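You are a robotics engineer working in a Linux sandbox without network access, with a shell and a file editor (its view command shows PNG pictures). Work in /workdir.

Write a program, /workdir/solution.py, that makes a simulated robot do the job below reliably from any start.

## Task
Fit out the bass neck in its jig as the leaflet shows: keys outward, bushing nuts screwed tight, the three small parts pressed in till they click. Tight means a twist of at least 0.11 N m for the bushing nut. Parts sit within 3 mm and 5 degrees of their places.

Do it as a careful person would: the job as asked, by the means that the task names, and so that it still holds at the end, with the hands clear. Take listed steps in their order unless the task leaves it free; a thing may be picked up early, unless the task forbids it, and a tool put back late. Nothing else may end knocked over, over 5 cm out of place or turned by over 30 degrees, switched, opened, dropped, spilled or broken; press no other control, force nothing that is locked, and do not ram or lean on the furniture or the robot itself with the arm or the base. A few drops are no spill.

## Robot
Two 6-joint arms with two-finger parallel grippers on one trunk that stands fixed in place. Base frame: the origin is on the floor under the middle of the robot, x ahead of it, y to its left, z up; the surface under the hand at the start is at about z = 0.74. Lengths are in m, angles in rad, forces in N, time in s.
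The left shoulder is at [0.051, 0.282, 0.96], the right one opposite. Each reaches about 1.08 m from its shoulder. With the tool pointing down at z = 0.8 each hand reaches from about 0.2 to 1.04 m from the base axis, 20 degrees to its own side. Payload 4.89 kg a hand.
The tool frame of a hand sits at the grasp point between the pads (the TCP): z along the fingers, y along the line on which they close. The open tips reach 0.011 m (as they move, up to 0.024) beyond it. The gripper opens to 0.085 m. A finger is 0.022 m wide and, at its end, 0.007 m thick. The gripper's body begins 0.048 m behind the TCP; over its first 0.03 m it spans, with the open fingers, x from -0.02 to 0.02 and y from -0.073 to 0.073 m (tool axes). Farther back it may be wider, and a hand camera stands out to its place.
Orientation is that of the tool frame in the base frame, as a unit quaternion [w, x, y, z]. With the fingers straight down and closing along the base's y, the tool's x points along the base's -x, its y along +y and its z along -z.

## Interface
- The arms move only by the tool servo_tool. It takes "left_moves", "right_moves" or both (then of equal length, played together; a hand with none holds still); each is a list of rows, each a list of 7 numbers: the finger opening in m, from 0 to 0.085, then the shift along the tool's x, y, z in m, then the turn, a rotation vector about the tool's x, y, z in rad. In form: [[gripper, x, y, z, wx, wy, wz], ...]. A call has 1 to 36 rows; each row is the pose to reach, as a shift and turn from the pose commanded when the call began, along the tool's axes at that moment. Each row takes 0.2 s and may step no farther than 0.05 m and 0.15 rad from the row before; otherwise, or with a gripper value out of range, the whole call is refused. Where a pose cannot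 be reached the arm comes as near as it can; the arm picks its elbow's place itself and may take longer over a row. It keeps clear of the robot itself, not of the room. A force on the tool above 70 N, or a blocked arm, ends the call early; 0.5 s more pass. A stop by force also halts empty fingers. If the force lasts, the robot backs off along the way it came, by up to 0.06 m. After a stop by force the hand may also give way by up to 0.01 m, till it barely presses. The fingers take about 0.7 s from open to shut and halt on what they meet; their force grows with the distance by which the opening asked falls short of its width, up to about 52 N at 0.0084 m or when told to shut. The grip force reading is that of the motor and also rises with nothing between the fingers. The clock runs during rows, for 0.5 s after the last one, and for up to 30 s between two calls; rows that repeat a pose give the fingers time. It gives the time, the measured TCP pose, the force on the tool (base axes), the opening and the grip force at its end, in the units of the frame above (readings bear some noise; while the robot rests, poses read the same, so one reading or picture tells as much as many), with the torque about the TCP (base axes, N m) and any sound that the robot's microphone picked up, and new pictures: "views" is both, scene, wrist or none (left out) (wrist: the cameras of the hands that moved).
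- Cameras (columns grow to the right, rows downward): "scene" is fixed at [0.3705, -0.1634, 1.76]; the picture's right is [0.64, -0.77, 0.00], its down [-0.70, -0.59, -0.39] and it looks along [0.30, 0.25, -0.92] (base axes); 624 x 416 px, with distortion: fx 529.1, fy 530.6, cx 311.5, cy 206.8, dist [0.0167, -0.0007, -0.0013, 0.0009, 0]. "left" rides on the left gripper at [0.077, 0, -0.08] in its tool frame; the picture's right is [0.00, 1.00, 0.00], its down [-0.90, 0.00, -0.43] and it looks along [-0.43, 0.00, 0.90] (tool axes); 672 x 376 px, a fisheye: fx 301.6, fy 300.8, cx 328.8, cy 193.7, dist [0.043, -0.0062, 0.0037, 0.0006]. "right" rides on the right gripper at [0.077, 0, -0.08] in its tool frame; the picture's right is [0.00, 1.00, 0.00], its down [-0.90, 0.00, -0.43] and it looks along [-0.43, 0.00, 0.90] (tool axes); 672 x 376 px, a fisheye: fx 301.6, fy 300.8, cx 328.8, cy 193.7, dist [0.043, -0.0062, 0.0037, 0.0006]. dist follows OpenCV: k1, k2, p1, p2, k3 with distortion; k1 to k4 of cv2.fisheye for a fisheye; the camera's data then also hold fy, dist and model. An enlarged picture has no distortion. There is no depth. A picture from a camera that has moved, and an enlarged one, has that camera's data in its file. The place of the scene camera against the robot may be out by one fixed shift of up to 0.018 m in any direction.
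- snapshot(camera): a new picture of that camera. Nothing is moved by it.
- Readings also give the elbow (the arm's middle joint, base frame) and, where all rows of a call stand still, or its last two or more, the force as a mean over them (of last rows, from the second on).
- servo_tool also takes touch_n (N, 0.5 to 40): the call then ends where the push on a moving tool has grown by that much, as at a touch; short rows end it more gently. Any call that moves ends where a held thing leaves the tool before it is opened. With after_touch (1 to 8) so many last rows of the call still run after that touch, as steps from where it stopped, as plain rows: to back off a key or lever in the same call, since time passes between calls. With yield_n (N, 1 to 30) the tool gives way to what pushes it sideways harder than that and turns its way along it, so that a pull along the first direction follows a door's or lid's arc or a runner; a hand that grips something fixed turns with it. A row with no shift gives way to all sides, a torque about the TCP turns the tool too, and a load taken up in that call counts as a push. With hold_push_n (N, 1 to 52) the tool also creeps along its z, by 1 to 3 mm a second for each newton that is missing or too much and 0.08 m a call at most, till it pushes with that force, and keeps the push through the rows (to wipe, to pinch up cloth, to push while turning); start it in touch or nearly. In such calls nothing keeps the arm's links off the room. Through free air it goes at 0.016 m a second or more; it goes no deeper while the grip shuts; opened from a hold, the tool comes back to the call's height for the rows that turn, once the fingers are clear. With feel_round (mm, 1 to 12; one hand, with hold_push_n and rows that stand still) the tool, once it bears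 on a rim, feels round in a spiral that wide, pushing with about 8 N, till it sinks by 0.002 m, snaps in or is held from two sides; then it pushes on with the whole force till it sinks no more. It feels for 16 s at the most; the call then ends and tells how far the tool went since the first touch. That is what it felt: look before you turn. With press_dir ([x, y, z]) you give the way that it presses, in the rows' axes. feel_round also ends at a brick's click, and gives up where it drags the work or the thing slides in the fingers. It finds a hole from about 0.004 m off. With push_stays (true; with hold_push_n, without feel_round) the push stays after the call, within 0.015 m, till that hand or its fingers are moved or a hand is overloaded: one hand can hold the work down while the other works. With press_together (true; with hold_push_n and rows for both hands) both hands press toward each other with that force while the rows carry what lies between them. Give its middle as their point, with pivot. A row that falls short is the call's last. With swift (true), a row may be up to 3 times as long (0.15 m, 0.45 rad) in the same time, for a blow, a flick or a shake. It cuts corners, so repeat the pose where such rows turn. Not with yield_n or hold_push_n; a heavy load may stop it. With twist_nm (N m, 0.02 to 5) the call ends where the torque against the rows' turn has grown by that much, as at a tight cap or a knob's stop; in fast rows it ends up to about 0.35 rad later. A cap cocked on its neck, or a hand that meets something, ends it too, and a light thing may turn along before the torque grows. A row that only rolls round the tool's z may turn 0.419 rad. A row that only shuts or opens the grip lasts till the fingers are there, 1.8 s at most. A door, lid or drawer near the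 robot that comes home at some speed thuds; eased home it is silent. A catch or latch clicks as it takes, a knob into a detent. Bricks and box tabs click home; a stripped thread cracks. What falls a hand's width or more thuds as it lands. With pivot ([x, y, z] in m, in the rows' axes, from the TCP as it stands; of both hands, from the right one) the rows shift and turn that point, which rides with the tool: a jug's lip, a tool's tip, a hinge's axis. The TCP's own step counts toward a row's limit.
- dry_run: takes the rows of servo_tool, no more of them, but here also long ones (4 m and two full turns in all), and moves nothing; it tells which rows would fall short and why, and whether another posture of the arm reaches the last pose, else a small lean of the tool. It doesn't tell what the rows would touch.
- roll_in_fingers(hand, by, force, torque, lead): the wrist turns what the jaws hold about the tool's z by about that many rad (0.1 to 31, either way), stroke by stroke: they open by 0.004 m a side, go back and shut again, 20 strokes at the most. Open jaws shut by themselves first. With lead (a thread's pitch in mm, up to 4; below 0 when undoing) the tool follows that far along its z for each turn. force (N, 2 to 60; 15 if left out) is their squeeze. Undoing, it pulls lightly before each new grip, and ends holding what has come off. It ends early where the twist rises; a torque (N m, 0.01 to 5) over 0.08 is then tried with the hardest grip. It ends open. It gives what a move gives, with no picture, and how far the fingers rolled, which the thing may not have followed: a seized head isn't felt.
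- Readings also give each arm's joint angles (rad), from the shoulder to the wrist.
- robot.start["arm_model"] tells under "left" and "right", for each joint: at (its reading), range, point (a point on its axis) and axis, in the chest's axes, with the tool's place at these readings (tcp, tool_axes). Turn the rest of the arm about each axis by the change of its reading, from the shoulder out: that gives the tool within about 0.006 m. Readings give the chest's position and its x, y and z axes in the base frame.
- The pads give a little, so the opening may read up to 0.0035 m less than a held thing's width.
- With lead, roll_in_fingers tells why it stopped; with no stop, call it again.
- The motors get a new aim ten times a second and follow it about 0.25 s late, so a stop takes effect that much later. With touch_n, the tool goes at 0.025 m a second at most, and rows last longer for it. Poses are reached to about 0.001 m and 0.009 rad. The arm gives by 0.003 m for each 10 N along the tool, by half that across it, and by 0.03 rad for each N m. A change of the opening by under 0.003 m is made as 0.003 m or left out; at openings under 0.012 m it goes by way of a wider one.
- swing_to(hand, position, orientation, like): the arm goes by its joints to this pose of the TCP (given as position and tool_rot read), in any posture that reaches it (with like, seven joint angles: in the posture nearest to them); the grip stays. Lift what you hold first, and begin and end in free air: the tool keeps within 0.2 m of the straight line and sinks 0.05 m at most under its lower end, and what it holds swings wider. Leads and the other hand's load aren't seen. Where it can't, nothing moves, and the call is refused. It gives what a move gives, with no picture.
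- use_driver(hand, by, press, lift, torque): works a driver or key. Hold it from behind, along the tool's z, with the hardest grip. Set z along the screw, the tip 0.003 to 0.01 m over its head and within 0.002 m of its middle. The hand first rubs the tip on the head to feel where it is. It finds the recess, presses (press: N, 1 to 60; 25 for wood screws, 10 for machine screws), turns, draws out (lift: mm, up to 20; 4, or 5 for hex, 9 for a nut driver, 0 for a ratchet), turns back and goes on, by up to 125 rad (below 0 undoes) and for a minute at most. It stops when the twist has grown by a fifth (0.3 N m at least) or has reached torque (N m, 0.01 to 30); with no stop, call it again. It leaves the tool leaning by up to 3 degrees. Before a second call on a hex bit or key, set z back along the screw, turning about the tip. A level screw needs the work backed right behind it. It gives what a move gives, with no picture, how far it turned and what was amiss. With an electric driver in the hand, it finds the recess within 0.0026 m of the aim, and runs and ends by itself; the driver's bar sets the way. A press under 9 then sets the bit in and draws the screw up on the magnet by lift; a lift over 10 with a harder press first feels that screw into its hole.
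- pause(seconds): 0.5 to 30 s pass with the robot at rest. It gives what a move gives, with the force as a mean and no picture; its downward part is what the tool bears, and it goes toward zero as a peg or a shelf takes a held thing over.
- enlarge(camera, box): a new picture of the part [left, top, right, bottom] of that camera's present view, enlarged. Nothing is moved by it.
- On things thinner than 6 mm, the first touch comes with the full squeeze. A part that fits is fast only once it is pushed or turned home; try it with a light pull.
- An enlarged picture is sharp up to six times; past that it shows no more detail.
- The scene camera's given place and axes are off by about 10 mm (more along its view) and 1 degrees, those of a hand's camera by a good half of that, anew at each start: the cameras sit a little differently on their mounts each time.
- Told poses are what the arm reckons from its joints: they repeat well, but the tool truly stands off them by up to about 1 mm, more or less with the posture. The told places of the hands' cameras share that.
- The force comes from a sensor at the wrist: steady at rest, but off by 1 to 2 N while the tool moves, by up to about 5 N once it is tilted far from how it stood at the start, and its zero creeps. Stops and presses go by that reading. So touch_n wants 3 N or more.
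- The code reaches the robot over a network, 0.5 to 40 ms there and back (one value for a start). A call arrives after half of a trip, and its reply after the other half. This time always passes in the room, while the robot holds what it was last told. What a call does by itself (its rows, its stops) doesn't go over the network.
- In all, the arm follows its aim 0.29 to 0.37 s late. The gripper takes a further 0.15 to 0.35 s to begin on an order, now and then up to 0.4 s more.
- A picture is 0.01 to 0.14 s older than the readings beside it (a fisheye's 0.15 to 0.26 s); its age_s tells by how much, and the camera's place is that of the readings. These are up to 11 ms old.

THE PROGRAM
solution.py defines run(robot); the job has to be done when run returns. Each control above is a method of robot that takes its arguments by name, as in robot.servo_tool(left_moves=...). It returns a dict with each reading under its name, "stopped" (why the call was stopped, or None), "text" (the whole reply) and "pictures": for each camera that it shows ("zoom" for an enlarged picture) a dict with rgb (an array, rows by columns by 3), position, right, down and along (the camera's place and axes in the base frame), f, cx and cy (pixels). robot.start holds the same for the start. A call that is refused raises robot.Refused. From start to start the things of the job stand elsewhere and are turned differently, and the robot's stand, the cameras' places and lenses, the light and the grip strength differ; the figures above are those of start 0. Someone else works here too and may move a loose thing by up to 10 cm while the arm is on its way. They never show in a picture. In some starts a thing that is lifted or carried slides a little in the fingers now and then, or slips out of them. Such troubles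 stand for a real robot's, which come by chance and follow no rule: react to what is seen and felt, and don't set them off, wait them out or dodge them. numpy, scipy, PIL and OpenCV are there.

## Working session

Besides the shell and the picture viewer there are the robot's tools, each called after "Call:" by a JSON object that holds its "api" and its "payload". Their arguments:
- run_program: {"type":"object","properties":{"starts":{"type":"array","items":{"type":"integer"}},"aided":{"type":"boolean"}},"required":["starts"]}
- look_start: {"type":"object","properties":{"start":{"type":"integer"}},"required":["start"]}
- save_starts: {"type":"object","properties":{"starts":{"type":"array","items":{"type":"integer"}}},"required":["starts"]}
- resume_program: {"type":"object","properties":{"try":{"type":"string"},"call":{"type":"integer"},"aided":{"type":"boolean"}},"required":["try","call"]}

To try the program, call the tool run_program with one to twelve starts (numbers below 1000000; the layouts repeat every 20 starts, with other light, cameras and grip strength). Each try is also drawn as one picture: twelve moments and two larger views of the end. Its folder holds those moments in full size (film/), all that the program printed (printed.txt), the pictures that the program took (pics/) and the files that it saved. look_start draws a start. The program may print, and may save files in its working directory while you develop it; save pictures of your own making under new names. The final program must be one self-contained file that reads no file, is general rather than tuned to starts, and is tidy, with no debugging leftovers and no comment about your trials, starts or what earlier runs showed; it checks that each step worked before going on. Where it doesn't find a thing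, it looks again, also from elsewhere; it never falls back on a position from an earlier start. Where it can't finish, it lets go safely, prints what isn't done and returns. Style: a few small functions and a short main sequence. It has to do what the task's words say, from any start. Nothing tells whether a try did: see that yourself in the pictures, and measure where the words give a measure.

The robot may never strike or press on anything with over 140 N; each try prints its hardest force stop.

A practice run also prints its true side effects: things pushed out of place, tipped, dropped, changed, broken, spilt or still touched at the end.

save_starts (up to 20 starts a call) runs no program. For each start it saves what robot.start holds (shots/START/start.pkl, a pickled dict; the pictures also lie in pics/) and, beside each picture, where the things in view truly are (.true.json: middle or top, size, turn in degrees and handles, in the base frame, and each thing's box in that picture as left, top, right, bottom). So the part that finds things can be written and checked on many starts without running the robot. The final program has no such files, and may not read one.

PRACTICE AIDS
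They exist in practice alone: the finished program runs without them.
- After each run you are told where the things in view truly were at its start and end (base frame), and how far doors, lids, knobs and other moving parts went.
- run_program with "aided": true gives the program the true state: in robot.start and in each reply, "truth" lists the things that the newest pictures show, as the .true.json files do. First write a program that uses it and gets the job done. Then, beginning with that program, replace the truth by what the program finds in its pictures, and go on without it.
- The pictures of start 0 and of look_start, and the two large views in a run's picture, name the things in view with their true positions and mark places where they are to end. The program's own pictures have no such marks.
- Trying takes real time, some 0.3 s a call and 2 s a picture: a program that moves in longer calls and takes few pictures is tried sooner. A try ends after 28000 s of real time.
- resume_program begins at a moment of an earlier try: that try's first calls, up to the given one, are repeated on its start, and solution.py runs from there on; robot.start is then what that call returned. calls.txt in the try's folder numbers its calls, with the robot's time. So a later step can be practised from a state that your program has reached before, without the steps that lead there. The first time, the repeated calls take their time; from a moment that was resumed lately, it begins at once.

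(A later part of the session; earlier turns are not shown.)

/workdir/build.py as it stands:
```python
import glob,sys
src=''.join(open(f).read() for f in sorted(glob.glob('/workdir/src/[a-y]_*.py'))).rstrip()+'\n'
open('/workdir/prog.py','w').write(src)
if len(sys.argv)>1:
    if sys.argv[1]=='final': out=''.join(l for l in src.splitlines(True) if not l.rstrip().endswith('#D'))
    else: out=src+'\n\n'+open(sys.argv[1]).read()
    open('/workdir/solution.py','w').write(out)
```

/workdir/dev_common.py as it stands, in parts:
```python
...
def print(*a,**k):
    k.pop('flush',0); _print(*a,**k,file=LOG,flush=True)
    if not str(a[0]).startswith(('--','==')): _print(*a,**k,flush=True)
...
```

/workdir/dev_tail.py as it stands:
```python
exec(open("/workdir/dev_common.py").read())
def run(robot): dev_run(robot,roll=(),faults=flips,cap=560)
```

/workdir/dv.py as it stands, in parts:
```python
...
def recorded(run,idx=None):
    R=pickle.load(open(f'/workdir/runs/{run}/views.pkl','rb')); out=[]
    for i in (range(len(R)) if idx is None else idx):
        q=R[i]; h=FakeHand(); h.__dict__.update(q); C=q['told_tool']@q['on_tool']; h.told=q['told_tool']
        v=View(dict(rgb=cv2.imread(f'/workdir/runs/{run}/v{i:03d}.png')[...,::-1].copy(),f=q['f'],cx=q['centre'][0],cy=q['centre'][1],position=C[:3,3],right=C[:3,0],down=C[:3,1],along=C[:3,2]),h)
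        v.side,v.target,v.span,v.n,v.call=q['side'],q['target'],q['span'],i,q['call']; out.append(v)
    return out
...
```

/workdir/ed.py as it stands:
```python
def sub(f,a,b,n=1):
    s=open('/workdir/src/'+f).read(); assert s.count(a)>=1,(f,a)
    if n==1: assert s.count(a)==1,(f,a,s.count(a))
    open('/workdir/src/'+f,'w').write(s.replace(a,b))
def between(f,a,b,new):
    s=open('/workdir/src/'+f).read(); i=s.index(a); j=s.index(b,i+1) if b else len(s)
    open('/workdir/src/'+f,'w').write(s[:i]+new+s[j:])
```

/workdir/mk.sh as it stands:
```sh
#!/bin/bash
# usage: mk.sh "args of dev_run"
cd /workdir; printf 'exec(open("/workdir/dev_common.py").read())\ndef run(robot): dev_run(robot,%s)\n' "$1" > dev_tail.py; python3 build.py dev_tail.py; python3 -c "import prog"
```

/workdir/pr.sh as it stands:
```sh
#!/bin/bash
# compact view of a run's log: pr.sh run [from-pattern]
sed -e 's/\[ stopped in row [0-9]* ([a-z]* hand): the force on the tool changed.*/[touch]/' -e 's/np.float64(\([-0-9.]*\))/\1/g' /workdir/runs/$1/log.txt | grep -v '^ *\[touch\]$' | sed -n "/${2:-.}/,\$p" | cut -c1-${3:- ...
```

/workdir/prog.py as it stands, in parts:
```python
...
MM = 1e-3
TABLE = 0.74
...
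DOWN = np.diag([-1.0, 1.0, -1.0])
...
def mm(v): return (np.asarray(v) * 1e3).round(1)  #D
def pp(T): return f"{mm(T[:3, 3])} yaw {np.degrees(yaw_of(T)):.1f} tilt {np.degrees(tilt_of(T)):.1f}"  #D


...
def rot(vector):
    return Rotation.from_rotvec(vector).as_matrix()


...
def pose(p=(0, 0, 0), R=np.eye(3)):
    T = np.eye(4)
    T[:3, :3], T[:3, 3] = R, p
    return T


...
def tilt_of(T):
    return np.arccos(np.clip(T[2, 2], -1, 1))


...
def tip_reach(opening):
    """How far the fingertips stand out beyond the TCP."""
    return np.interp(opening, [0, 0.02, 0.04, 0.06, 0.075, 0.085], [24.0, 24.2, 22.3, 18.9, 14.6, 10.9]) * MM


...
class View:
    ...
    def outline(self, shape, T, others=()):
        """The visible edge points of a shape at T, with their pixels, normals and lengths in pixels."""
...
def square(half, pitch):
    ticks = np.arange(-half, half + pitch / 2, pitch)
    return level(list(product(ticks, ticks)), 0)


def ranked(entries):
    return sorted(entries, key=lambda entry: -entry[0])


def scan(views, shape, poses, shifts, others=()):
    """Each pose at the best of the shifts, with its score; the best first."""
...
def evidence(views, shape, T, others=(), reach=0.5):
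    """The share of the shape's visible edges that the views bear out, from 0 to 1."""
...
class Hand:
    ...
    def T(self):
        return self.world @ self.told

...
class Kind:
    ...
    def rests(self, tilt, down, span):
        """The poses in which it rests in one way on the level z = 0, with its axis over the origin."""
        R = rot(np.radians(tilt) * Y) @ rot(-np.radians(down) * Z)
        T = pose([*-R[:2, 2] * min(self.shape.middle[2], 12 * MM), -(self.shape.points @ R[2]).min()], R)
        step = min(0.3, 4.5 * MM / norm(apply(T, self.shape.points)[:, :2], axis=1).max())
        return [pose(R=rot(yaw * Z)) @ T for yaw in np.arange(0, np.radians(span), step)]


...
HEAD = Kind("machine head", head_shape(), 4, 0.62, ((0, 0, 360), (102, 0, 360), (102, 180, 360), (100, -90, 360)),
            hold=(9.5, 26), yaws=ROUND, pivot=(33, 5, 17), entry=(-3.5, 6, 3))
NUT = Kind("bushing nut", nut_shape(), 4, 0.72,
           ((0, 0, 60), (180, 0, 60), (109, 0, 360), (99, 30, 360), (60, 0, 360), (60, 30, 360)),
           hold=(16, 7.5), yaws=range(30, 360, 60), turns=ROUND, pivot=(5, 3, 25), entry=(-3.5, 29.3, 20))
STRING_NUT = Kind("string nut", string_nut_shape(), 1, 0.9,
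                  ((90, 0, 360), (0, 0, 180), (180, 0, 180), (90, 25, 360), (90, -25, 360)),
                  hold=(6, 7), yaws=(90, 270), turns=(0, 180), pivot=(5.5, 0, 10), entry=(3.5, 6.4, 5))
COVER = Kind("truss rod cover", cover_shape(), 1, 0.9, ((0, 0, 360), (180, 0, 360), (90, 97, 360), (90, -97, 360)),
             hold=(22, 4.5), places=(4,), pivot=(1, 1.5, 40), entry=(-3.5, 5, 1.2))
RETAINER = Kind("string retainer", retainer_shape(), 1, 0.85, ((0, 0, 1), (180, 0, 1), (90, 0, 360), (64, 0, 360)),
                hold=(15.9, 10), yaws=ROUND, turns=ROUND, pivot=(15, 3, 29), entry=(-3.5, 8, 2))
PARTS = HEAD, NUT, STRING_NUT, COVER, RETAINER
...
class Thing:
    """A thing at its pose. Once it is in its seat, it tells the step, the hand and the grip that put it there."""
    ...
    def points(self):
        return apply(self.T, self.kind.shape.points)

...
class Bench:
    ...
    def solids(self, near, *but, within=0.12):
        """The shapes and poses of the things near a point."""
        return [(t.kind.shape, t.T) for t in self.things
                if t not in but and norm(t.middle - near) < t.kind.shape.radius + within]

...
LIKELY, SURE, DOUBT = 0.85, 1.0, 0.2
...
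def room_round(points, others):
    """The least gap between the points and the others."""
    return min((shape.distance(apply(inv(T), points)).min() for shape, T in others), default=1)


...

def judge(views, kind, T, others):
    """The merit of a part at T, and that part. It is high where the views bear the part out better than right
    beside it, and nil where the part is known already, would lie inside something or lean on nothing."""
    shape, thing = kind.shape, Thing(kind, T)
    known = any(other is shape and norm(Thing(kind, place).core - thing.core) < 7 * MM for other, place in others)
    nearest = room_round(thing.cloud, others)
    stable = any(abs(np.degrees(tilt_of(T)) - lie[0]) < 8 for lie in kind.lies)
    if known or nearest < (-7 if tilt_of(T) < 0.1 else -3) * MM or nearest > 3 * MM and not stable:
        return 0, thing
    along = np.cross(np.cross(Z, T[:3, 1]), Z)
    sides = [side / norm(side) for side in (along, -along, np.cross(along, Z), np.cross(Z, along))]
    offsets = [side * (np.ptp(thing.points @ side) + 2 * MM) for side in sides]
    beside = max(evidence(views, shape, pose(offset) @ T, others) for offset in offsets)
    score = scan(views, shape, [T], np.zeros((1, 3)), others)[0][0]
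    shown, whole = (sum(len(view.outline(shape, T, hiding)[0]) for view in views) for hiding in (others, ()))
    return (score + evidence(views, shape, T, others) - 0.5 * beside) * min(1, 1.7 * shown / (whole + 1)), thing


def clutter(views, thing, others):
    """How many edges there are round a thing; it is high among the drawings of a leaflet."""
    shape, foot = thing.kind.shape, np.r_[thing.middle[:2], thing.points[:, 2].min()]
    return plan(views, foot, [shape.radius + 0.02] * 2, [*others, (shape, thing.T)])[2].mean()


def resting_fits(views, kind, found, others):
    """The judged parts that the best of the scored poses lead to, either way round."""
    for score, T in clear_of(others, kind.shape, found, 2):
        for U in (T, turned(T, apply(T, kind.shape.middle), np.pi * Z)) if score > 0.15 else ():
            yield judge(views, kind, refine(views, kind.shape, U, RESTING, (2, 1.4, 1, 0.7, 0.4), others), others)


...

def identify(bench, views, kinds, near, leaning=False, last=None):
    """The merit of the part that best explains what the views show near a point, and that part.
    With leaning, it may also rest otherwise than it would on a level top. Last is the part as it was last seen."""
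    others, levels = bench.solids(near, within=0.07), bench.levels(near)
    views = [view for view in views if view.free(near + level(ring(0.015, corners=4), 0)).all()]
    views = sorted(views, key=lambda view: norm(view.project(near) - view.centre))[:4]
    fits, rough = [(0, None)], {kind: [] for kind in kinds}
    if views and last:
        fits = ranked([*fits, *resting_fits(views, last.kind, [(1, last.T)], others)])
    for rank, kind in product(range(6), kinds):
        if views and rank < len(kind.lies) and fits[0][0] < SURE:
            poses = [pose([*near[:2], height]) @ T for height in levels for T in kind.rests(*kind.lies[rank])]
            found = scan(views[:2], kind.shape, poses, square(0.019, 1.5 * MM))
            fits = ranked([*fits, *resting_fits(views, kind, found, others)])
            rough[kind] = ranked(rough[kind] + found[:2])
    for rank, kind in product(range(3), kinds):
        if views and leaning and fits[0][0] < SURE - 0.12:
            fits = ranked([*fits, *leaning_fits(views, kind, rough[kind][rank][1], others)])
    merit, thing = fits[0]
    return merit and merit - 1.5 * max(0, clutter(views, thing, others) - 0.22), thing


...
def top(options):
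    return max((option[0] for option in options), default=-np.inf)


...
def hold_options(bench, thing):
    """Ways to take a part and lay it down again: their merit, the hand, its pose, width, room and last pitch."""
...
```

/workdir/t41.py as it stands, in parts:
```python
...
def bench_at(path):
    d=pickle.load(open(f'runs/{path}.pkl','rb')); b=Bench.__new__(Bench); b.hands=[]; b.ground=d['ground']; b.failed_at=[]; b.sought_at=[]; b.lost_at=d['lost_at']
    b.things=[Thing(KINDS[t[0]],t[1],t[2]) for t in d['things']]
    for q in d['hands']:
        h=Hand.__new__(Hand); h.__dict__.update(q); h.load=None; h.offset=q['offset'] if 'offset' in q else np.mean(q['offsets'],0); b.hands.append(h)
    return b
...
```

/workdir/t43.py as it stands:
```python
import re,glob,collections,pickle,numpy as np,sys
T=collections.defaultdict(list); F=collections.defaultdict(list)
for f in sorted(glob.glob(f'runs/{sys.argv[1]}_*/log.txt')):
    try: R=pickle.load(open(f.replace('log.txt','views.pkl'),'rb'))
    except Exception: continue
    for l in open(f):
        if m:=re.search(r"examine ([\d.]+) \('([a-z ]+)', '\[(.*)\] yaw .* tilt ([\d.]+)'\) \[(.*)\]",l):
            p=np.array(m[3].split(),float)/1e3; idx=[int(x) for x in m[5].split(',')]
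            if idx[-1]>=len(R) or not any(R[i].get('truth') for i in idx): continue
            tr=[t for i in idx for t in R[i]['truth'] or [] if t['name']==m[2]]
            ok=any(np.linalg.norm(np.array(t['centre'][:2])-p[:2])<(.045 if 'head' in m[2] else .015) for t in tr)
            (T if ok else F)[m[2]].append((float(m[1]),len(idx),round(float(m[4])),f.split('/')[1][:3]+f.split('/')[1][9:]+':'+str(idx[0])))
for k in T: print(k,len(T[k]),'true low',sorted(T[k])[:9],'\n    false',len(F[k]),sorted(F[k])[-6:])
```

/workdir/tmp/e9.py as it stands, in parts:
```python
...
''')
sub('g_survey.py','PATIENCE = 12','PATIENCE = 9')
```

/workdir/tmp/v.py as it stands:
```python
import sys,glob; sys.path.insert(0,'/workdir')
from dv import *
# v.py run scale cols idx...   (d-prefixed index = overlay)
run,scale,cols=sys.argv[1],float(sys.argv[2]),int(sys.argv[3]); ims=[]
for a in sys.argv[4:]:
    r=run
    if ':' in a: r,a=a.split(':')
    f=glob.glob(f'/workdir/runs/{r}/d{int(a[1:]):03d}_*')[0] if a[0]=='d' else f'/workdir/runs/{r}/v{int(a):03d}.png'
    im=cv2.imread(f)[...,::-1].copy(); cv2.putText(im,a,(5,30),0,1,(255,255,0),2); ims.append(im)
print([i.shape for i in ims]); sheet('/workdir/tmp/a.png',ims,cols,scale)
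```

```bash
cd /workdir; ./pr.sh 036_start47 "step 10" 175 | grep -v "^ *spot\|^ *$" | head -150; grep -n -B6 -A3 "bushing nut is not in the hand" runs/036_start47/log.txt | cut -c1-220; grep -n "70 N\|77" runs/036_start47/log.txt | grep stopped | cut -c1-250
```

```text
-- step 10 truss rod cover
    examine 1.39 ('truss rod cover', '[641.9  20.6 740.8] yaw 176.9 tilt 0.3') [219, 220]
    merit -0.30 of 4
    pick right truss rod cover 221 e 0.87 [-0.2  0.3  0. ] yaw -3
      down False [ 0.2 -0.1  0.1]
      grip 22.1 of 22.0 24.4 [ 1.1 -0.2 -0.2] [0.2 0.  0.3]
-- tumble [ 400. -300.  815.] yaw 0.0 tilt 85.0
PRACTICE DROP of truss rod cover at [ 399.3 -299.5 1015.9]
Trouble: the truss rod cover has slipped out
== state 17 at call 1005, real 1627 s, cpu 172 s, sim 1907.2
-- step 10 truss rod cover
    survey 3 [222]
    examine 1.26 ('truss rod cover', '[ 317.  -278.4  736.6] yaw -78.9 tilt 1.2') [225, 226]
    examine 1.41 ('truss rod cover', '[ 317.3 -278.5  736.4] yaw -77.8 tilt 0.1') [227, 228]
    merit -0.38 of 2
    pick right truss rod cover 229 e 0.87 [ 0.1 -0.  -0. ] yaw 102
      down False [ 0.4 -0.5 -0.9]
      grip 22.1 of 22.0 24.1 [ 0.9 -0.3 -0.4] [ 0.3 -0.5 -0.7]
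    sight 230 [0.7  0.65 0.7  0.7 ] [0.7 0.  0.1] [-4.1 14.5 -0.1]    base [0.2 0.5 0. ] 0.69
Trouble: the truss rod cover does not meet the rim
    merit 4.18 of 83
    set down [421.   -1.1 740. ] yaw -150.0 tilt 0.3 [ 1.4 -0.9 -3.2] yaw 30 pitch 1
== state 18 at call 1061, real 1700 s, cpu 173 s, sim 1996.2
-- step 10 truss rod cover
    examine 1.20 ('truss rod cover', '[422.9  -2.2 737.6] yaw -151.0 tilt 3.5') [232, 233]
    merit -0.28 of 3
    pick right truss rod cover 234 e 0.84 [-0.1 -0.2 -0. ] yaw 29
      down False [-0.1  0.2 -0.2]
      [ stopped in row 1 (right hand): the force on the tool passed its limit at 77 N (the readings are from after the stop); the commanded pose is now the me | heard  ]
      grip 0.0 of 22.0 14.3 [1.3 0.7 4.8] [-0.3  0.6  6.2]
Trouble: the truss rod cover is not in the hand
== state 19 at call 1083, real 1732 s, cpu 174 s, sim 2048.1
-- step 10 truss rod cover
    survey 4 [235]
    examine 1.34 ('truss rod cover', '[423.   -0.6 736.5] yaw -150.7 tilt 2.3') [239, 240]
    examine 1.43 ('truss rod cover', '[423.1  -0.4 735.7] yaw -150.9 tilt 0.7') [241, 242]
    merit -0.46 of 3
    pick left truss rod cover 243 e 0.87 [0.  0.1 0. ] yaw -151
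      down False [ 0.1 -0.3 -0.2]
      grip 22.1 of 22.0 24.4 [-1.4 -0.4  0.8] [ 0.2 -0.3 -0.3]
PRACTICE DROP of truss rod cover at [560.4 113.7 826.9]
Trouble: the truss rod cover has slipped out
== state 20 at call 1125, real 1788 s, cpu 176 s, sim 2127.0
-- step 10 truss rod cover
    survey 4 [244]
    examine 1.22 ('truss rod cover', '[560.1 116.7 784.5] yaw -84.4 tilt 3.7') [248, 249]
    examine 1.19 ('truss rod cover', '[559.6 116.8 784.5] yaw -84.3 tilt 3.4') [250, 251]
    merit -0.15 of 16
    pick left truss rod cover 252 e 0.76 [-0.1  0.3 -0. ] yaw -84
      down False [-0.2 -0.2 -0.6]
      grip 6.4 of 21.9 23.1 [-1.9 -0.2  4.3] [ 0.1 -0.2  1.7]
    merit 4.22 of 89
    set down [422.6  48.9 740. ] yaw -30.0 tilt 0.0 [-0.7  0.2 -2.7] yaw -30 pitch 0
    examine 1.09 ('truss rod cover', '[422.1  49.1 737.5] yaw -29.1 tilt 0.3') [254, 255]
      more 1.38 ('truss rod cover', '[421.5  49.3 735.3] yaw -30.1 tilt 0.5') [254, 255, 256, 257]
    merit -0.60 of 3
    pick left truss rod cover 258 e 0.83 [0.3 0.2 0. ] yaw -30
      down False [-0.6  0.1 -0. ]
      grip 22.1 of 22.0 23.7 [-1.  -0.9  0.1] [-0.6  0.1  0.2]
    sight 259 [0.68 0.6  0.64 0.58] [-0.  -0.2 -0. ] [-2.1  4.7 -6.5]    base [ 0.5 -0.8  0. ] 0.57
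Trouble: the truss rod cover does not meet the rim
    merit 4.20 of 89
    set down [422.6  48.9 740. ] yaw -29.6 tilt 0.1 [ 0.3  0.1 -4.6] yaw -30 pitch 0
== state 21 at call 1205, real 1915 s, cpu 187 s, sim 2278.3
-- step 10 truss rod cover
    examine 1.27 ('truss rod cover', '[422.   48.5 737.8] yaw -29.4 tilt 3.1') [261, 262]
    merit -0.25 of 3
    pick left truss rod cover 263 e 0.84 [-0.2  0.9 -0. ] yaw -29
      down False [ 0.2 -0.   0.4]
      grip 6.4 of 22.0 23.6 [-2.1 -0.3  4.3] [ 0.4 -0.2  1.9]
Trouble: the truss rod cover sits askew in the fingers
    merit 4.27 of 88
    set down [422.6  48.9 740. ] yaw -30.0 tilt 0.1 [ 0.4 -0.1 -2.5] yaw -30 pitch -0
== state 22 at call 1230, real 1952 s, cpu 188 s, sim 2319.3
-- step 10 truss rod cover
    examine 1.32 ('truss rod cover', '[423.5  48.6 736.8] yaw -30.0 tilt 1.8') [265, 266]
    merit -0.25 of 3
    pick left truss rod cover 267 e 0.85 [-0.3 -0.2  0. ] yaw -30
      down False [-0.1 -0.1  0.6]
      grip 6.4 of 22.0 23.1 [-1.6 -0.3  5.3] [-0.1 -0.4  2.5]
Trouble: the truss rod cover sits askew in the fingers
    merit 4.27 of 88
    set down [422.6  48.9 740. ] yaw -30.0 tilt 0.1 [ 0.1  0.  -3.2] yaw -30 pitch -0
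== state 23 at call 1255, real 1987 s, cpu 189 s, sim 2360.2
-- step 10 truss rod cover
    examine 1.29 ('truss rod cover', '[422.5  48.7 737. ] yaw -29.4 tilt 2.5') [269, 270]
    merit -0.25 of 3
    pick left truss rod cover 271 e 0.87 [-0.6  0.3 -0. ] yaw -29
      down False [-0.2  0.1  0.3]
      grip 6.4 of 22.0 23.4 [-2.3  0.   6.7] [-0.2 -0.2  2.3]
Trouble: the truss rod cover sits askew in the fingers
    merit 4.27 of 88
    set down [422.6  48.9 740. ] yaw -30.0 tilt 0.2 [-0.4 -0.1 -3.2] yaw -30 pitch -0
== state 24 at call 1280, real 2021 s, cpu 189 s, sim 2401.2
-- step 10 truss rod cover
    examine 1.24 ('truss rod cover', '[423.   48.6 737.7] yaw -29.9 tilt 2.2') [273, 274]
    merit -0.25 of 3
    pick left truss rod cover 275 e 0.85 [-0.8 -0.2 -0. ] yaw -30
      down False [-0.2  0.2  0. ]
      grip 6.4 of 22.0 23.0 [-2.2  0.   5.6] [-0.1 -0.1  1.9]
Trouble: the truss rod cover sits askew in the fingers
    merit 4.27 of 88
    set down [422.6  48.9 740. ] yaw -30.0 tilt 0.0 [ 0.5 -0.3 -2.2] yaw -30 pitch -0
== state 25 at call 1305, real 2054 s, cpu 190 s, sim 2442.4
-- step 10 truss rod cover
    examine 1.29 ('truss rod cover', '[423.1  48.4 737.3] yaw -29.9 tilt 2.6') [277, 278]
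    merit -0.25 of 3
    pick left truss rod cover 279 e 0.85 [-0.4  0.2  0. ] yaw -30
      down False [0.3 0.8 0.4]
      grip 6.4 of 22.0 23.1 [0.1 0.2 2.4] [0.3 0.4 2.1]
Trouble: the truss rod cover sits askew in the fingers
      [ stopped in row 9 (left hand): the held thing left the tool; the commanded pose is now the measured one | heard  ]
Trouble: the truss rod cover has slipped out
== state 26 at call 1328, real 2081 s, cpu 190 s, sim 2478.7
RESULT left: [10, 11] real 2085 s
131--- step 7 bushing nut
132-    examine 1.22 ('bushing nut', '[636.1 391.5 752.3] yaw 12.3 tilt 0.9') [122, 123]
133-    merit -0.07 of 66
134-    pick left bushing nut 124 e 0.80 [ 0.1 -0.  -0. ] yaw 42
135-      down False [ 0.3 -0.1  0.3]
136-      grip 0.0 of 16.0 17.5 [-1.2  0.1  0.6] [ 0.3 -0.1  0.3]
137:Trouble: the bushing nut is not in the hand
138-== state 8 at call 517, real 857 s, cpu 88 s, sim 978.4
139-    
140--- step 7 bushing nut
315:      [ stopped in row 1 (right hand): the force on the tool passed its limit at 77 N (the readings are from after the stop); the commanded pose is now the me | heard  ]
```

```bash
cd /workdir && ./pr.sh 036_start38 "step 10" 175 | grep -v "^ *spot\|^ *$" | head -60; python3 t43.py 036
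```

```text
-- step 10 truss rod cover
    examine 1.34 ('truss rod cover', '[746.8  92.1 740.5] yaw -79.6 tilt 0.3') [217, 218]
    merit -0.18 of 62
    pick left truss rod cover 219 e 0.83 [0.3 0.2 0. ] yaw 10
      down False [ 0.2 -0.3 -0.1]
      grip 34.0 of 34.2 39.6 [-1.   1.4  0.9] [ 0.2 -0.4  0.1]
    merit 4.02 of 89
-- tumble [400.   0. 815.] yaw -90.0 tilt 85.0
      [ stopped in row 10 (left hand): the held thing left the tool; the commanded pose is now the measured one | heard thud ]
Trouble: the truss rod cover has slipped out
== state 17 at call 993, real 1676 s, cpu 165 s, sim 1988.7
-- step 10 truss rod cover
    survey 4 [220]
    examine 1.27 ('truss rod cover', '[585.7 229.9 752.4] yaw -41.4 tilt 2.8') [224, 225]
    examine 1.34 ('truss rod cover', '[585.5 229.9 752.9] yaw -40.9 tilt 2.7') [226, 227]
    merit -0.26 of 80
    pick left truss rod cover 228 e 0.78 [ 0.1 -0.1 -0. ] yaw 49
      down False [-0.3  0.1  0.1]
      grip 34.0 of 34.2 39.4 [-1.4  0.7  0.9] [-0.3  0.1  0.3]
    merit 4.16 of 88
    set down [370.8 152.6 740. ] yaw -120.0 tilt 0.0 [-0.  -0.   0.9] yaw -30 pitch 0
    examine 1.36 ('truss rod cover', '[370.6 153.  740.5] yaw -119.8 tilt 0.9') [230, 231]
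    merit -0.32 of 3
    pick right truss rod cover 232 e 0.84 [ 0.4 -0.3  0. ] yaw 60
      down False [-0.6  0.3 -0. ]
      grip 22.1 of 22.0 39.8 [ 0.7 -1.4  0. ] [-0.6  0.3 -0. ]
    sight 233 [0.64 0.65 0.66 0.6 ] [-0.2 -0.   0. ] [ 4.3 10.7 16.5]    base [ 0.9 -0.2 -0. ] 0.61
    rim [-0.2 -0.8  0.2] [ 0.8 -1.7  0.3]
    sight 234 [0.61 0.62 0.59 0.62] [-0.4 -0.1 -0. ] [-0.4 -1.5  0.6]    base [0.8 0.2 0. ] 0.61
    in [0.1 0.4 1.3] [-0.3 -3.2  8.2]
    inspect 235 [0.7 0.2 2.7] yaw 0.4 tilt 1.1 0.90
    push 20 [ 0.2 -0.3  1.4] [-1.2 -2.7 18.7]
      [ None | heard snap ]
    push 35 [ 0.  -0.6  0.2] [-6.8 -6.6 35.1]
    inspect 236 [ 1.  -0.   1.4] yaw 0.4 tilt 0.9 0.88
== state 18 at call 1081, real 1807 s, cpu 168 s, sim None
-- step 11 string retainer
    examine 1.40 ('string retainer', '[369.4 262.4 739.3] yaw 178.3 tilt 0.8') [237, 238]
    merit -0.01 of 121
    pick left string retainer 239 e 0.79 [0.5 0.1 0. ] yaw -2
      down False [ 0.3 -0.2  0.1]
      grip 16.0 of 15.9 39.7 [-0.7  1.1  0.3] [ 0.4  0.1 -1.1]
PRACTICE DROP of string retainer at [376.8 256.8 803.6]
Trouble: the string retainer has slipped out
== state 19 at call 1109, real 1844 s, cpu 170 s, sim 2185.9
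-- step 11 string retainer
    survey 3 [240]
    examine 1.37 ('string retainer', '[375.7 256.1 739.5] yaw -11.3 tilt 0.6') [243, 244]
    examine 1.40 ('string retainer', '[375.7 256.2 739.1] yaw -11.5 tilt 1.0') [245, 246]
    merit -0.01 of 121
    pick left string retainer 247 e 0.80 [ 0.7 -0.   0. ] yaw -11
      down False [0.3 0.5 0. ]
      grip 16.0 of 15.9 40.3 [-1.3  0.7 -0.2] [ 0.3  0.5 -0.1]
    sight 248 [0.57 0.53 0.58 0.59] [-0.2 -0.1 -0. ] [1.9 2.1 5.1]    base [ 1.2 -0.1 -0. ] 0.49
    rim [-0.6  0.2 -0.7] [-1.2  1.2  0.3]
    sight 249 [0.63 0.63 0.64 0.6 ] [ 0.3 -0.2 -0. ] [ 5.4  3.5 -5.3]    base [-0.1 -0.2  0. ] 0.22
    in [-0.5 -0.2  7.9] [-1.4  0.9  0.2]
    sight 250 [0.66 0.66 0.65 0.64] [ 0.7  0.1 -0. ] [ 1.1  3.1 -1.2]    base [1. 0. 0.] 0.50
    in [-0.1  0.6  2.1] [-3.3  2.2  7.3]
    inspect 251 [-0.8  0.5  1.8] yaw -1.0 tilt 1.3 0.83
string retainer 5 true low [(1.37, 2, 1, '03638:243'), (1.39, 2, 1, '03647:53'), (1.4, 2, 1, '03638:237'), (1.4, 2, 1, '03638:245'), (1.41, 2, 1, '03638:51')] 
    false 0 []
machine head 18 true low [(1.14, 2, 0, '03638:61'), (1.14, 2, 0, '03647:55'), (1.15, 2, 0, '03638:73'), (1.15, 2, 0, '03638:79'), (1.15, 2, 0, '03638:91'), (1.15, 2, 0, '03638:99'), (1.15, 2, 0, '03647:91'), (1.16, 2, 0, '03638:63'), (1.16, 2, 0, '03638:65')] 
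    false 0 []
bushing nut 26 true low [(1.04, 2, 1, '03638:59'), (1.09, 2, 1, '03638:71'), (1.1, 2, 2, '03638:159'), (1.11, 2, 1, '03638:129'), (1.12, 2, 1, '03647:61'), (1.14, 2, 1, '03638:55'), (1.14, 2, 2, '03647:170'), (1.15, 2, 1, '03638:57'), (1.15, 2, 1, '03647:152')] 
    false 8 [(0.45, 2, 59, '03647:142'), (0.46, 2, 63, '03638:155'), (0.47, 2, 59, '03647:138'), (0.48, 2, 57, '03638:151'), (0.52, 2, 99, '03647:148'), (0.69, 2, 102, '03638:136')]
truss rod cover 20 true low [(1.09, 2, 0, '03647:254'), (1.19, 2, 3, '03647:250'), (1.2, 2, 4, '03647:232'), (1.22, 2, 3, '03638:67'), (1.22, 2, 4, '03647:248'), (1.24, 2, 2, '03647:273'), (1.26, 2, 1, '03647:225'), (1.27, 2, 3, '03638:224'), (1.27, 2, 3, '03647:261')] 
    false 0 []
string nut 16 true low [(1.22, 2, 179, '03638:69'), (1.26, 2, 90, '03647:205'), (1.27, 2, 88, '03647:198'), (1.27, 2, 89, '03638:206'), (1.27, 2, 90, '03638:204'), (1.27, 2, 179, '03638:107'), (1.28, 2, 89, '03638:114'), (1.28, 2, 90, '03647:207'), (1.29, 2, 88, '03647:185')] 
    false 0 []
```

```bash
cd /workdir && python3 - <<'E'
from ed import *
between('g_survey.py','def judge(','def clutter(','''def judge(views, kind, T, others):
    """The merit of a part at T, and that part. It is high where the views bear the part out better than right
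    beside it, lower where it would float or be sunk, and nil where it is known already or cannot lie."""
    shape, thing = kind.shape, Thing(kind, T)
    known = any(other is shape and norm(Thing(kind, place).core - thing.core) < 7 * MM for other, place in others)
    nearest = room_round(thing.cloud, others)
    stable = any(abs(np.degrees(tilt_of(T)) - lie[0]) < 8 for lie in kind.lies)
    if known or nearest < (-7 if tilt_of(T) < 0.1 else -3) * MM or nearest > 3 * MM and not stable:
        return 0, thing
    along = np.cross(np.cross(Z, T[:3, 1]), Z)
    sides = [side / norm(side) for side in (along, -along, np.cross(along, Z), np.cross(Z, along))]
    offsets = [side * (np.ptp(thing.points @ side) + 2 * MM) for side in sides]
    beside = max(evidence(views, shape, pose(offset) @ T, others) for offset in offsets)
    unrest = np.interp(abs(min(nearest, thing.points[:, 2].min() - TABLE)), [1.2 * MM, 3.5 * MM], [0, 0.35])
    score = scan(views, shape, [T], np.zeros((1, 3)), others)[0][0] + evidence(views, shape, T, others)
    shown, whole = (sum(len(view.outline(shape, T, hiding)[0]) for view in views) for hiding in (others, ()))
    return (score - 0.5 * beside - unrest) * min(1, 1.7 * shown / (whole + 1)), thing


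''')
sub('g_survey.py','''def identify(bench, views, kinds, near, leaning=False, last=None):
    """The merit of the part that best explains what the views show near a point, and that part.
    With leaning, it may also rest otherwise than it would on a level top. Last is the part as it was last seen."""
''','''def identify(bench, views, kinds, near, closely=False, last=None):
    """The merit of the part that best explains what the views show near a point, and that part. Closely,
    all its ways to rest are tried, and leaning ones too. Last is the part as it was last seen."""
''')
sub('g_survey.py','''        if views and rank < len(kind.lies) and fits[0][0] < SURE:
''','''        if views and rank < len(kind.lies) and (fits[0][0] < SURE or closely and kind is fits[0][1].kind):
''')
sub('g_survey.py','if views and leaning and fits','if views and closely and fits')
E
python3 build.py; cat > t53.py <<'E'
from t41 import *
import prog
def allfits(b,V,kind,near):
    others,levels=b.solids(near,within=.07),b.levels(near); out=[]
    for lie in kind.lies:
        poses=[pose([*near[:2],h])@T for h in levels for T in kind.rests(*lie)]
        f=ranked([(0,None),*resting_fits(V,kind,scan(V[:2],kind.shape,poses,square(.019,1.5*MM)),others)])[0]
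        out.append(f"{f[0]:.2f}"+(f"@{np.degrees(tilt_of(f[1].T)):.0f}/{f[1].points[:,2].min()*1e3:.1f}" if f[1] else ''))
    return out
if __name__=='__main__':
  b=bench_at('036_start47/state17'); b.things=[t for t in b.things if t.kind is not COVER]
  for idx in ((219,220),(225,226),(227,228),(232,233),(239,240),(241,242),(248,249),(250,251),(254,255),(261,262),(277,278)):
    V=recorded('036_start47',idx); t0=time.time(); print(idx,allfits(b,V,COVER,V[0].target),f'{time.time()-t0:.0f}s',flush=True)
  b=bench_at('036_start38/state00'); b.things=[t for t in b.things if t.kind not in PARTS]
  for idx,k in (((67,68),COVER),((69,70),STRING_NUT),((107,108),STRING_NUT),((114,115),STRING_NUT),((51,52),RETAINER),((59,60),NUT),((61,62),HEAD)):
    V=recorded('036_start38',idx); t0=time.time(); print(idx,k.name,allfits(b,V,k,V[0].target),f'{time.time()-t0:.0f}s',flush=True)
E
python3 t53.py; python3 tmp/v.py 036_start47 0.4 4 227 228 229 230 250 251 252 234
```

```text
(219, 220) ['1.39@0/740.6', '0.68@178/743.1', '0.52@93/740.3', '0.56@93/739.8'] 1s
(225, 226) ['0.91@1/736.5', '1.31@179/739.5', '0.68@96/739.5', '0.58@95/739.6'] 1s
(227, 228) ['1.11@2/737.2', '1.31@178/739.8', '0.62@96/739.7', '0.63@95/739.8'] 1s
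(232, 233) ['1.01@1/736.6', '1.33@179/739.0', '0.60@91/739.3', '0.61@88/739.2'] 1s
(239, 240) ['0.99@2/736.2', '1.31@178/739.3', '0.56@89/740.3', '0.62@89/740.1'] 1s
(241, 242) ['1.07@0/737.1', '1.35@177/739.4', '0.60@92/739.5', '0.59@88/739.2'] 1s
(248, 249) ['1.06@4/783.9', '1.16@178/786.1', '0.40@94/785.8', '0.44@95/784.4'] 1s
(250, 251) ['1.06@4/784.1', '1.17@179/786.3', '0.48@91/784.8', '0.40@94/784.1'] 1s
(254, 255) ['0.97@1/736.8', '1.28@178/738.7', '0.52@90/739.8', '0.54@92/740.2'] 1s
(261, 262) ['0.97@1/736.6', '1.28@178/738.9', '0.49@92/739.5', '0.55@93/740.2'] 1s
(277, 278) ['1.04@2/737.3', '1.29@178/739.1', '0.52@91/739.5', '0.50@93/739.2'] 1s
(67, 68) truss rod cover ['1.22@3/739.9', '0.64@178/739.8', '0.00', '0.38@89/740.3'] 1s
(69, 70) string nut ['0.41@100/740.1', '0.93@1/738.9', '1.22@179/739.7', '0.58@88/739.7', '0.60@100/739.4'] 1s
(107, 108) string nut ['0.31@96/739.7', '0.89@3/739.3', '1.27@179/739.7', '0.56@98/739.3', '0.70@99/740.5'] 1s
(114, 115) string nut ['1.28@89/739.8', '0.30@6/738.1', '0.54@175/737.7', '0.82@93/739.2', '0.75@93/738.6'] 1s
(51, 52) string retainer ['1.41@1/739.3', '0.57@177/739.8', '0.52@89/739.9', '0.64@63/740.4'] 1s
(59, 60) bushing nut ['1.04@1/740.4', '0.61@177/738.2', '0.52@110/739.0', '0.49@99/739.4', '0.54@61/740.5', '0.51@61/740.5'] 2s
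(61, 62) machine head ['1.14@0/740.0', '0.00', '0.43@103/739.2', '0.44@100/740.8'] 3s
[(672, 672, 3), (672, 672, 3), (672, 672, 3), (672, 672, 3), (672, 672, 3), (672, 672, 3), (672, 672, 3), (672, 672, 3)]
```

View /workdir/tmp/a.png

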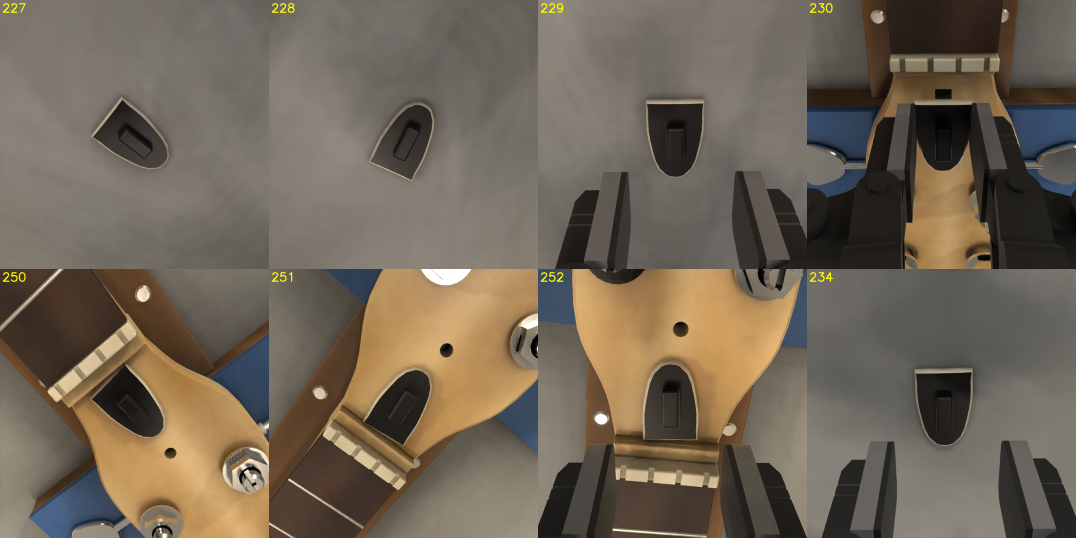

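```bash
cd /workdir && ./mk.sh "resume='036_start47/state17',roll=(),faults={'string retainer':{1:-1}},cap=200"; cat > t54.py <<'E'
from t41 import *
b=bench_at('036_start47/state17')
t=Thing(COVER,pose([.3173,-.2785,.7476],rot(np.radians(-78)*Z)@rot(np.pi*X))); print(mm(t.points[:,2].min()))
O=hold_options(b,t)
for o in ranked(O)[:5]: print('  ',round(o[0],2),o[1].side,pp(o[2]@pose(tip_reach(o[3])*Z,DOWN)),mm(o[3]),mm(o[4]),round(np.degrees(o[5])))
E
python3 t54.py
```

```text
740.0
   2.17 right [ 318.77 -285.41  750.57] yaw -78.00 tilt 40.00 6.2 4.5 -62
   2.17 right [ 318.77 -285.41  750.57] yaw -78.00 tilt 40.00 6.2 2.5 -62
   1.84 right [ 315.83 -271.59  750.57] yaw 102.00 tilt 40.00 6.2 4.5 -62
   1.84 right [ 315.83 -271.59  750.57] yaw 102.00 tilt 40.00 6.2 2.5 -62
   -inf left [ 315.83 -271.59  750.57] yaw 102.00 tilt 40.00 6.2 4.5 -62
```

Call:
{"api": "resume_program", "payload": {"try": "036_start47", "call": 1005, "aided": true}}

```text
start 47: the program ran to its end; ended at 2429 s after 326 calls; force stops 0; side effects: none; picture: runs/037_start47/film.png
truly, at the start (base frame, m): bass neck middle [0.727, -0.157, 0.752], turned -90.0 degrees; machine head middle [0.375, 0.108, 0.766], turned -171.0 degrees; machine head middle [0.346, 0.198, 0.766], turned -72.0 degrees; machine head middle [0.395, -0.147, 0.766], turned 36.0 degrees; machine head middle [0.502, -0.133, 0.766], turned -10.0 degrees; bushing nut middle [0.469, 0.419, 0.748], turned -26.0 degrees; bushing nut middle [0.435, 0.154, 0.748], turned 115.0 degrees; bushing nut middle [0.375, 0.311, 0.748], turned -154.0 degrees; bushing nut middle [0.636, 0.394, 0.76], turned 12.0 degrees; string nut middle [0.756, 0.194, 0.743], turned 50.0 degrees; truss rod cover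 middle [0.643, 0.023, 0.744], turned 177.0 degrees; string retainer middle [0.401, 0.358, 0.749], turned 103.0 degrees; parts board middle [0.557, 0.339, 0.749], turned -88.0 degrees
truly, at the end (base frame, m): bass neck middle [0.562, 0.011, 0.785], turned -90.0 degrees; machine head middle [0.514, 0.228, 0.784], turned 90.0 degrees; machine head middle [0.61, 0.227, 0.784], turned -91.0 degrees; machine head middle [0.514, 0.176, 0.784], turned 90.0 degrees; machine head middle [0.61, 0.176, 0.784], turned -90.0 degrees; bushing nut middle [0.537, 0.176, 0.795], turned -30.0 degrees; bushing nut middle [0.587, 0.228, 0.795], turned 150.0 degrees; bushing nut middle [0.537, 0.228, 0.795], turned -150.0 degrees; bushing nut middle [0.587, 0.176, 0.795], turned 30.0 degrees; string nut middle [0.562, 0.093, 0.796], turned 90.0 degrees; truss rod cover middle [0.562, 0.121, 0.786], turned -90.0 degrees; string retainer middle [0.562, 0.149, 0.789], turned 105.0 degrees; sticker roll middle [0.405, -0.64, 0.814], turned -90.0 degrees; clothes brush middle [0.315, -0.625, 0.818], turned -82.0 degrees; folded orange t-shirt middle [0.357, -0.627, 0.792], turned -90.0 degrees; bass body middle [0.586, 0.627, 0.767], turned -90.0 degrees
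PRACTICE DROP of string retainer at [ 403.3   -0.3 1018.3]
Trouble: the string retainer has slipped out
RESULT left: [] real 1789 s
```

```bash
cd /workdir; ./pr.sh 037_start47 "." 175 | grep -v "^ *spot\|^ *$" | head -90; python3 tmp/v.py 037_start47 0.35 6 7 d8 10 11 12 13 14 15 16 17 18 19 2>&1 | tail -1
```

```text
-- faults {'string retainer': {1: -1}}
-- step 10 truss rod cover
    survey 3 [0]
    examine 1.30 ('truss rod cover', '[ 317.7 -278.4  747.2] yaw -97.2 tilt 177.6') [3, 4]
    examine 1.28 ('truss rod cover', '[ 317.8 -278.4  747.4] yaw 87.3 tilt 177.3') [5, 6]
    merit 1.51 of 8
    pick right truss rod cover 7 e 0.70 [-0.1  0.1 -0. ] yaw -77
      down True [ 0.1 -0.5  0.1]
      grip 6.4 of 6.2 22.8 [0.4 1.1 0.4] [ 0.1 -0.5  0.1]
    merit 4.34 of 66
    set down [ 343.  -252.4  758.2] yaw 149.7 tilt 75.4 [ 0.1 -0.4  0.5] yaw -30 pitch -62
    examine 1.21 ('truss rod cover', '[ 359.6 -263.1  740.8] yaw 148.7 tilt 2.9') [9, 10]
    merit -0.30 of 2
    pick right truss rod cover 11 e 0.88 [ 0.4 -0.2  0. ] yaw -31
      down False [-0.3 -0.1  0. ]
      grip 22.1 of 22.0 23.6 [ 1.4 -0.2 -0.6] [-0.3 -0.1  0. ]
    sight 12 [0.65 0.7  0.66 0.69] [0.2 0.5 0.2] [ -5.8  50.4 -11.2]    base [ 0.1  0.1 -0. ] 0.62
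    rim [0.5 0.2 0.7] [ 1.  -0.4  0.2]
    sight 13 [0.64 0.64 0.64 0.69] [-0.7 -0.1 -0. ] [ 2.5 -5.   7. ]    base [0.3 0.5 0. ] 0.68
    in [ 1.  -0.3  5.1] [ 0.3 -0.8 -0.2]
    sight 14 [0.69 0.63 0.64 0.63] [-0.4 -0.3 -0. ] [ 5.1 -6.1  1.6]    base [0.4 0.6 0. ] 0.67
    in [0.5 0.2 0.7] [ 0.2 -1.5  8. ]
    inspect 15 [0.8 0.1 1.9] yaw 0.7 tilt 1.5 0.87
      [ None | heard snap ]
    push 20 [-0.3  0.1  0.3] [-4.6 -7.1 20.5]
    inspect 16 [1.1 0.  1.1] yaw 0.3 tilt 0.8 0.88
== state 0 at call 1103, real 1466 s, cpu 7 s, sim None
-- step 11 string retainer
    examine 1.46 ('string retainer', '[400.3 356.  739.7] yaw -1.2 tilt 0.6') [17, 18]
    merit -0.00 of 132
    pick left string retainer 19 e 0.79 [0.5 0.1 0. ] yaw -1
      down False [-0.6 -0.5  0.1]
      grip 16.1 of 15.9 23.5 [-1.5 -0.2 -0.1] [-0.6 -0.5 -0. ]
-- tumble [400.   0. 815.] yaw -90.0 tilt 85.0
PRACTICE DROP of string retainer at [ 403.3   -0.3 1018.3]
Trouble: the string retainer has slipped out
== state 1 at call 1141, real 1551 s, cpu 17 s, sim 2152.3
-- step 11 string retainer
    survey 4 [20]
    examine 1.27 ('string retainer', '[404.9  90.2 758.3] yaw -145.0 tilt 180.0') [24, 25]
    examine 1.29 ('string retainer', '[404.7  90.2 759.3] yaw -127.1 tilt 179.9') [26, 27]
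    merit 2.40 of 40
    pick left string retainer 28 e 0.89 [-0.4  0.2  0. ] yaw -29
      down True [ 0.3 -0.3 -1.2]
      grip 16.1 of 15.9 15.6 [-1.9 -1.1 -1.1] [ 0.3 -0.2 -0.3]
    merit 4.34 of 70
    set down [380.   94.6 759.3] yaw 119.9 tilt 89.1 [-0.3 -0.1 -0.4] yaw -30 pitch -62
    examine 1.25 ('string retainer', '[380.8  89.7 741.2] yaw 161.2 tilt 62.9') [30, 31]
    merit 3.75 of 2
    pick left string retainer 32 e 0.85 [ 0. -0.  0.] yaw -20
      down True [ 0.3 -0.3 -1.1]
      grip 15.6 of 15.9 17.0 [-2.1 -0.9 -1.2] [ 0.2 -0.1 -0.1]
    merit 4.35 of 86
    set down [371.8  99.4 740. ] yaw 151.6 tilt 0.0 [-0.4 -0.2 -0.5] yaw -30 pitch -34
    examine 1.45 ('string retainer', '[371.4  99.2 739.1] yaw -180.0 tilt 0.9') [34, 35]
    merit -0.00 of 253
    pick left string retainer 36 e 0.80 [ 0.7 -0.2  0. ] yaw -30
      down False [-0.2  0.2 -0.9]
      grip 15.6 of 15.9 24.0 [-1.1  0.2  1. ] [-0.3  0.2 -0.9]
    sight 37 [0.64 0.64 0.61 0.65] [-0.2  0.  -0. ] [-1.7 -2.7  0.8]    base [ 0.2 -0.6  0. ] 0.52
    rim [-0.  -0.3 -1. ] [-0.7 -0.1  1. ]
    sight 38 [0.67 0.66 0.69 0.67] [ 0.7 -0.2  0. ] [-1.2  2.8 11.1]    base [-0.3 -0.  -0. ] 0.34
    in [-0.2  0.3  8.2] [-0.7 -0.6  1.1]
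    sight 39 [0.68 0.66 0.68 0.67] [-0.3 -0.1 -0. ] [-3. -1. -9.]    base [-0.7  0.5 -0. ] 0.41
    in [0.2 0.3 8.2] [-1.1 -0.5  0.5]
    sight 40 [0.69 0.66 0.69 0.6 ] [0.3 0.3 0. ] [-1.2  6.1 10.1]    base [ 0.1 -0.8  0. ] 0.45
    in [-0.1 -0.4  8.1] [-0.2  0.2  0.3]
    sight 41 [0.69 0.69 0.68 0.68] [ 0.2 -0.2 -0. ] [-1.1  0.9 -0.3]    base [ 0.1 -1.   0. ] 0.45
    in [0.3 0.2 7.8] [0.2 0.3 0.7]
    sight 42 [0.67 0.67 0.68 0.58] [-0.3  0.1 -0. ] [-1.7  2.1 -1.6]    base [-0.  -0.8  0. ] 0.47
    in [-0.3  0.3  8. ] [-0.9  0.3  1. ]
    sight 43 [0.7  0.7  0.69 0.68] [ 0.  -0.3 -0. ] [2.  4.1 5.5]    base [-0.3 -0.2  0. ] 0.34
    in [ 0.7 -0.3  2.8] [-3.4  1.6  7.3]
    inspect 44 [-0.3 -0.5  1. ] yaw 1.3 tilt 0.8 0.49
      [ None | heard snap ]
    push 20 [ 0.6  0.2 -0.3] [-5.2  1.7 20.9]
    inspect 45 [-0.2 -0.8  1.5] yaw -0.5 tilt 0.9 0.80
== state 2 at call 1329, real 1785 s, cpu 25 s, sim None
RESULT left: [] real 1789 s
[(672, 672, 3), (672, 672, 3), (672, 672, 3), (672, 672, 3), (672, 672, 3), (672, 672, 3), (672, 672, 3), (672, 672, 3), (672, 672, 3), (672, 672, 3), (672, 672, 3), (672, 672, 3)]
```

```bash
cd /workdir && python3 tmp/v.py 037_start47 0.6 3 d38 d40 d43 44 d44 d45; grep -h -A30 "step 11" runs/0[23]*/log.txt | grep -c "^ *in \["; grep -l "step 11" runs/0[23]*/log.txt | while read f; do echo $f $(sed -n '/step 11/,$p' $f | grep -c "^ *in \[") $(sed -n '/step 10/,/step 11/p' $f | grep -c "^ *in \[") $(sed -n '/step 9/,/step 10/p' $f | grep -c "^ *in \[") ; done
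```

```text
[(672, 672, 3), (672, 672, 3), (672, 672, 3), (672, 672, 3), (672, 672, 3), (672, 672, 3)]
28
runs/023_start16/log.txt 2 2 3
runs/023_start18/log.txt 1 1 1
runs/023_start2/log.txt 1 2 6
runs/023_start4/log.txt 1 2 1
runs/024_start11/log.txt 1 1 1
runs/024_start12/log.txt 2 1 3
runs/024_start19/log.txt 1 1 11
runs/024_start3/log.txt 2 1 1
runs/027_start46/log.txt 2 2 1
runs/027_start47/log.txt 3 2 1
runs/027_start48/log.txt 1 6 1
runs/027_start53/log.txt 2 1 2
runs/028_start55/log.txt 2 2 3
runs/028_start57/log.txt 1 2 1
runs/035_start119/log.txt 1 1 2
runs/036_start38/log.txt 2 1 1
runs/037_start47/log.txt 6 2 0
```

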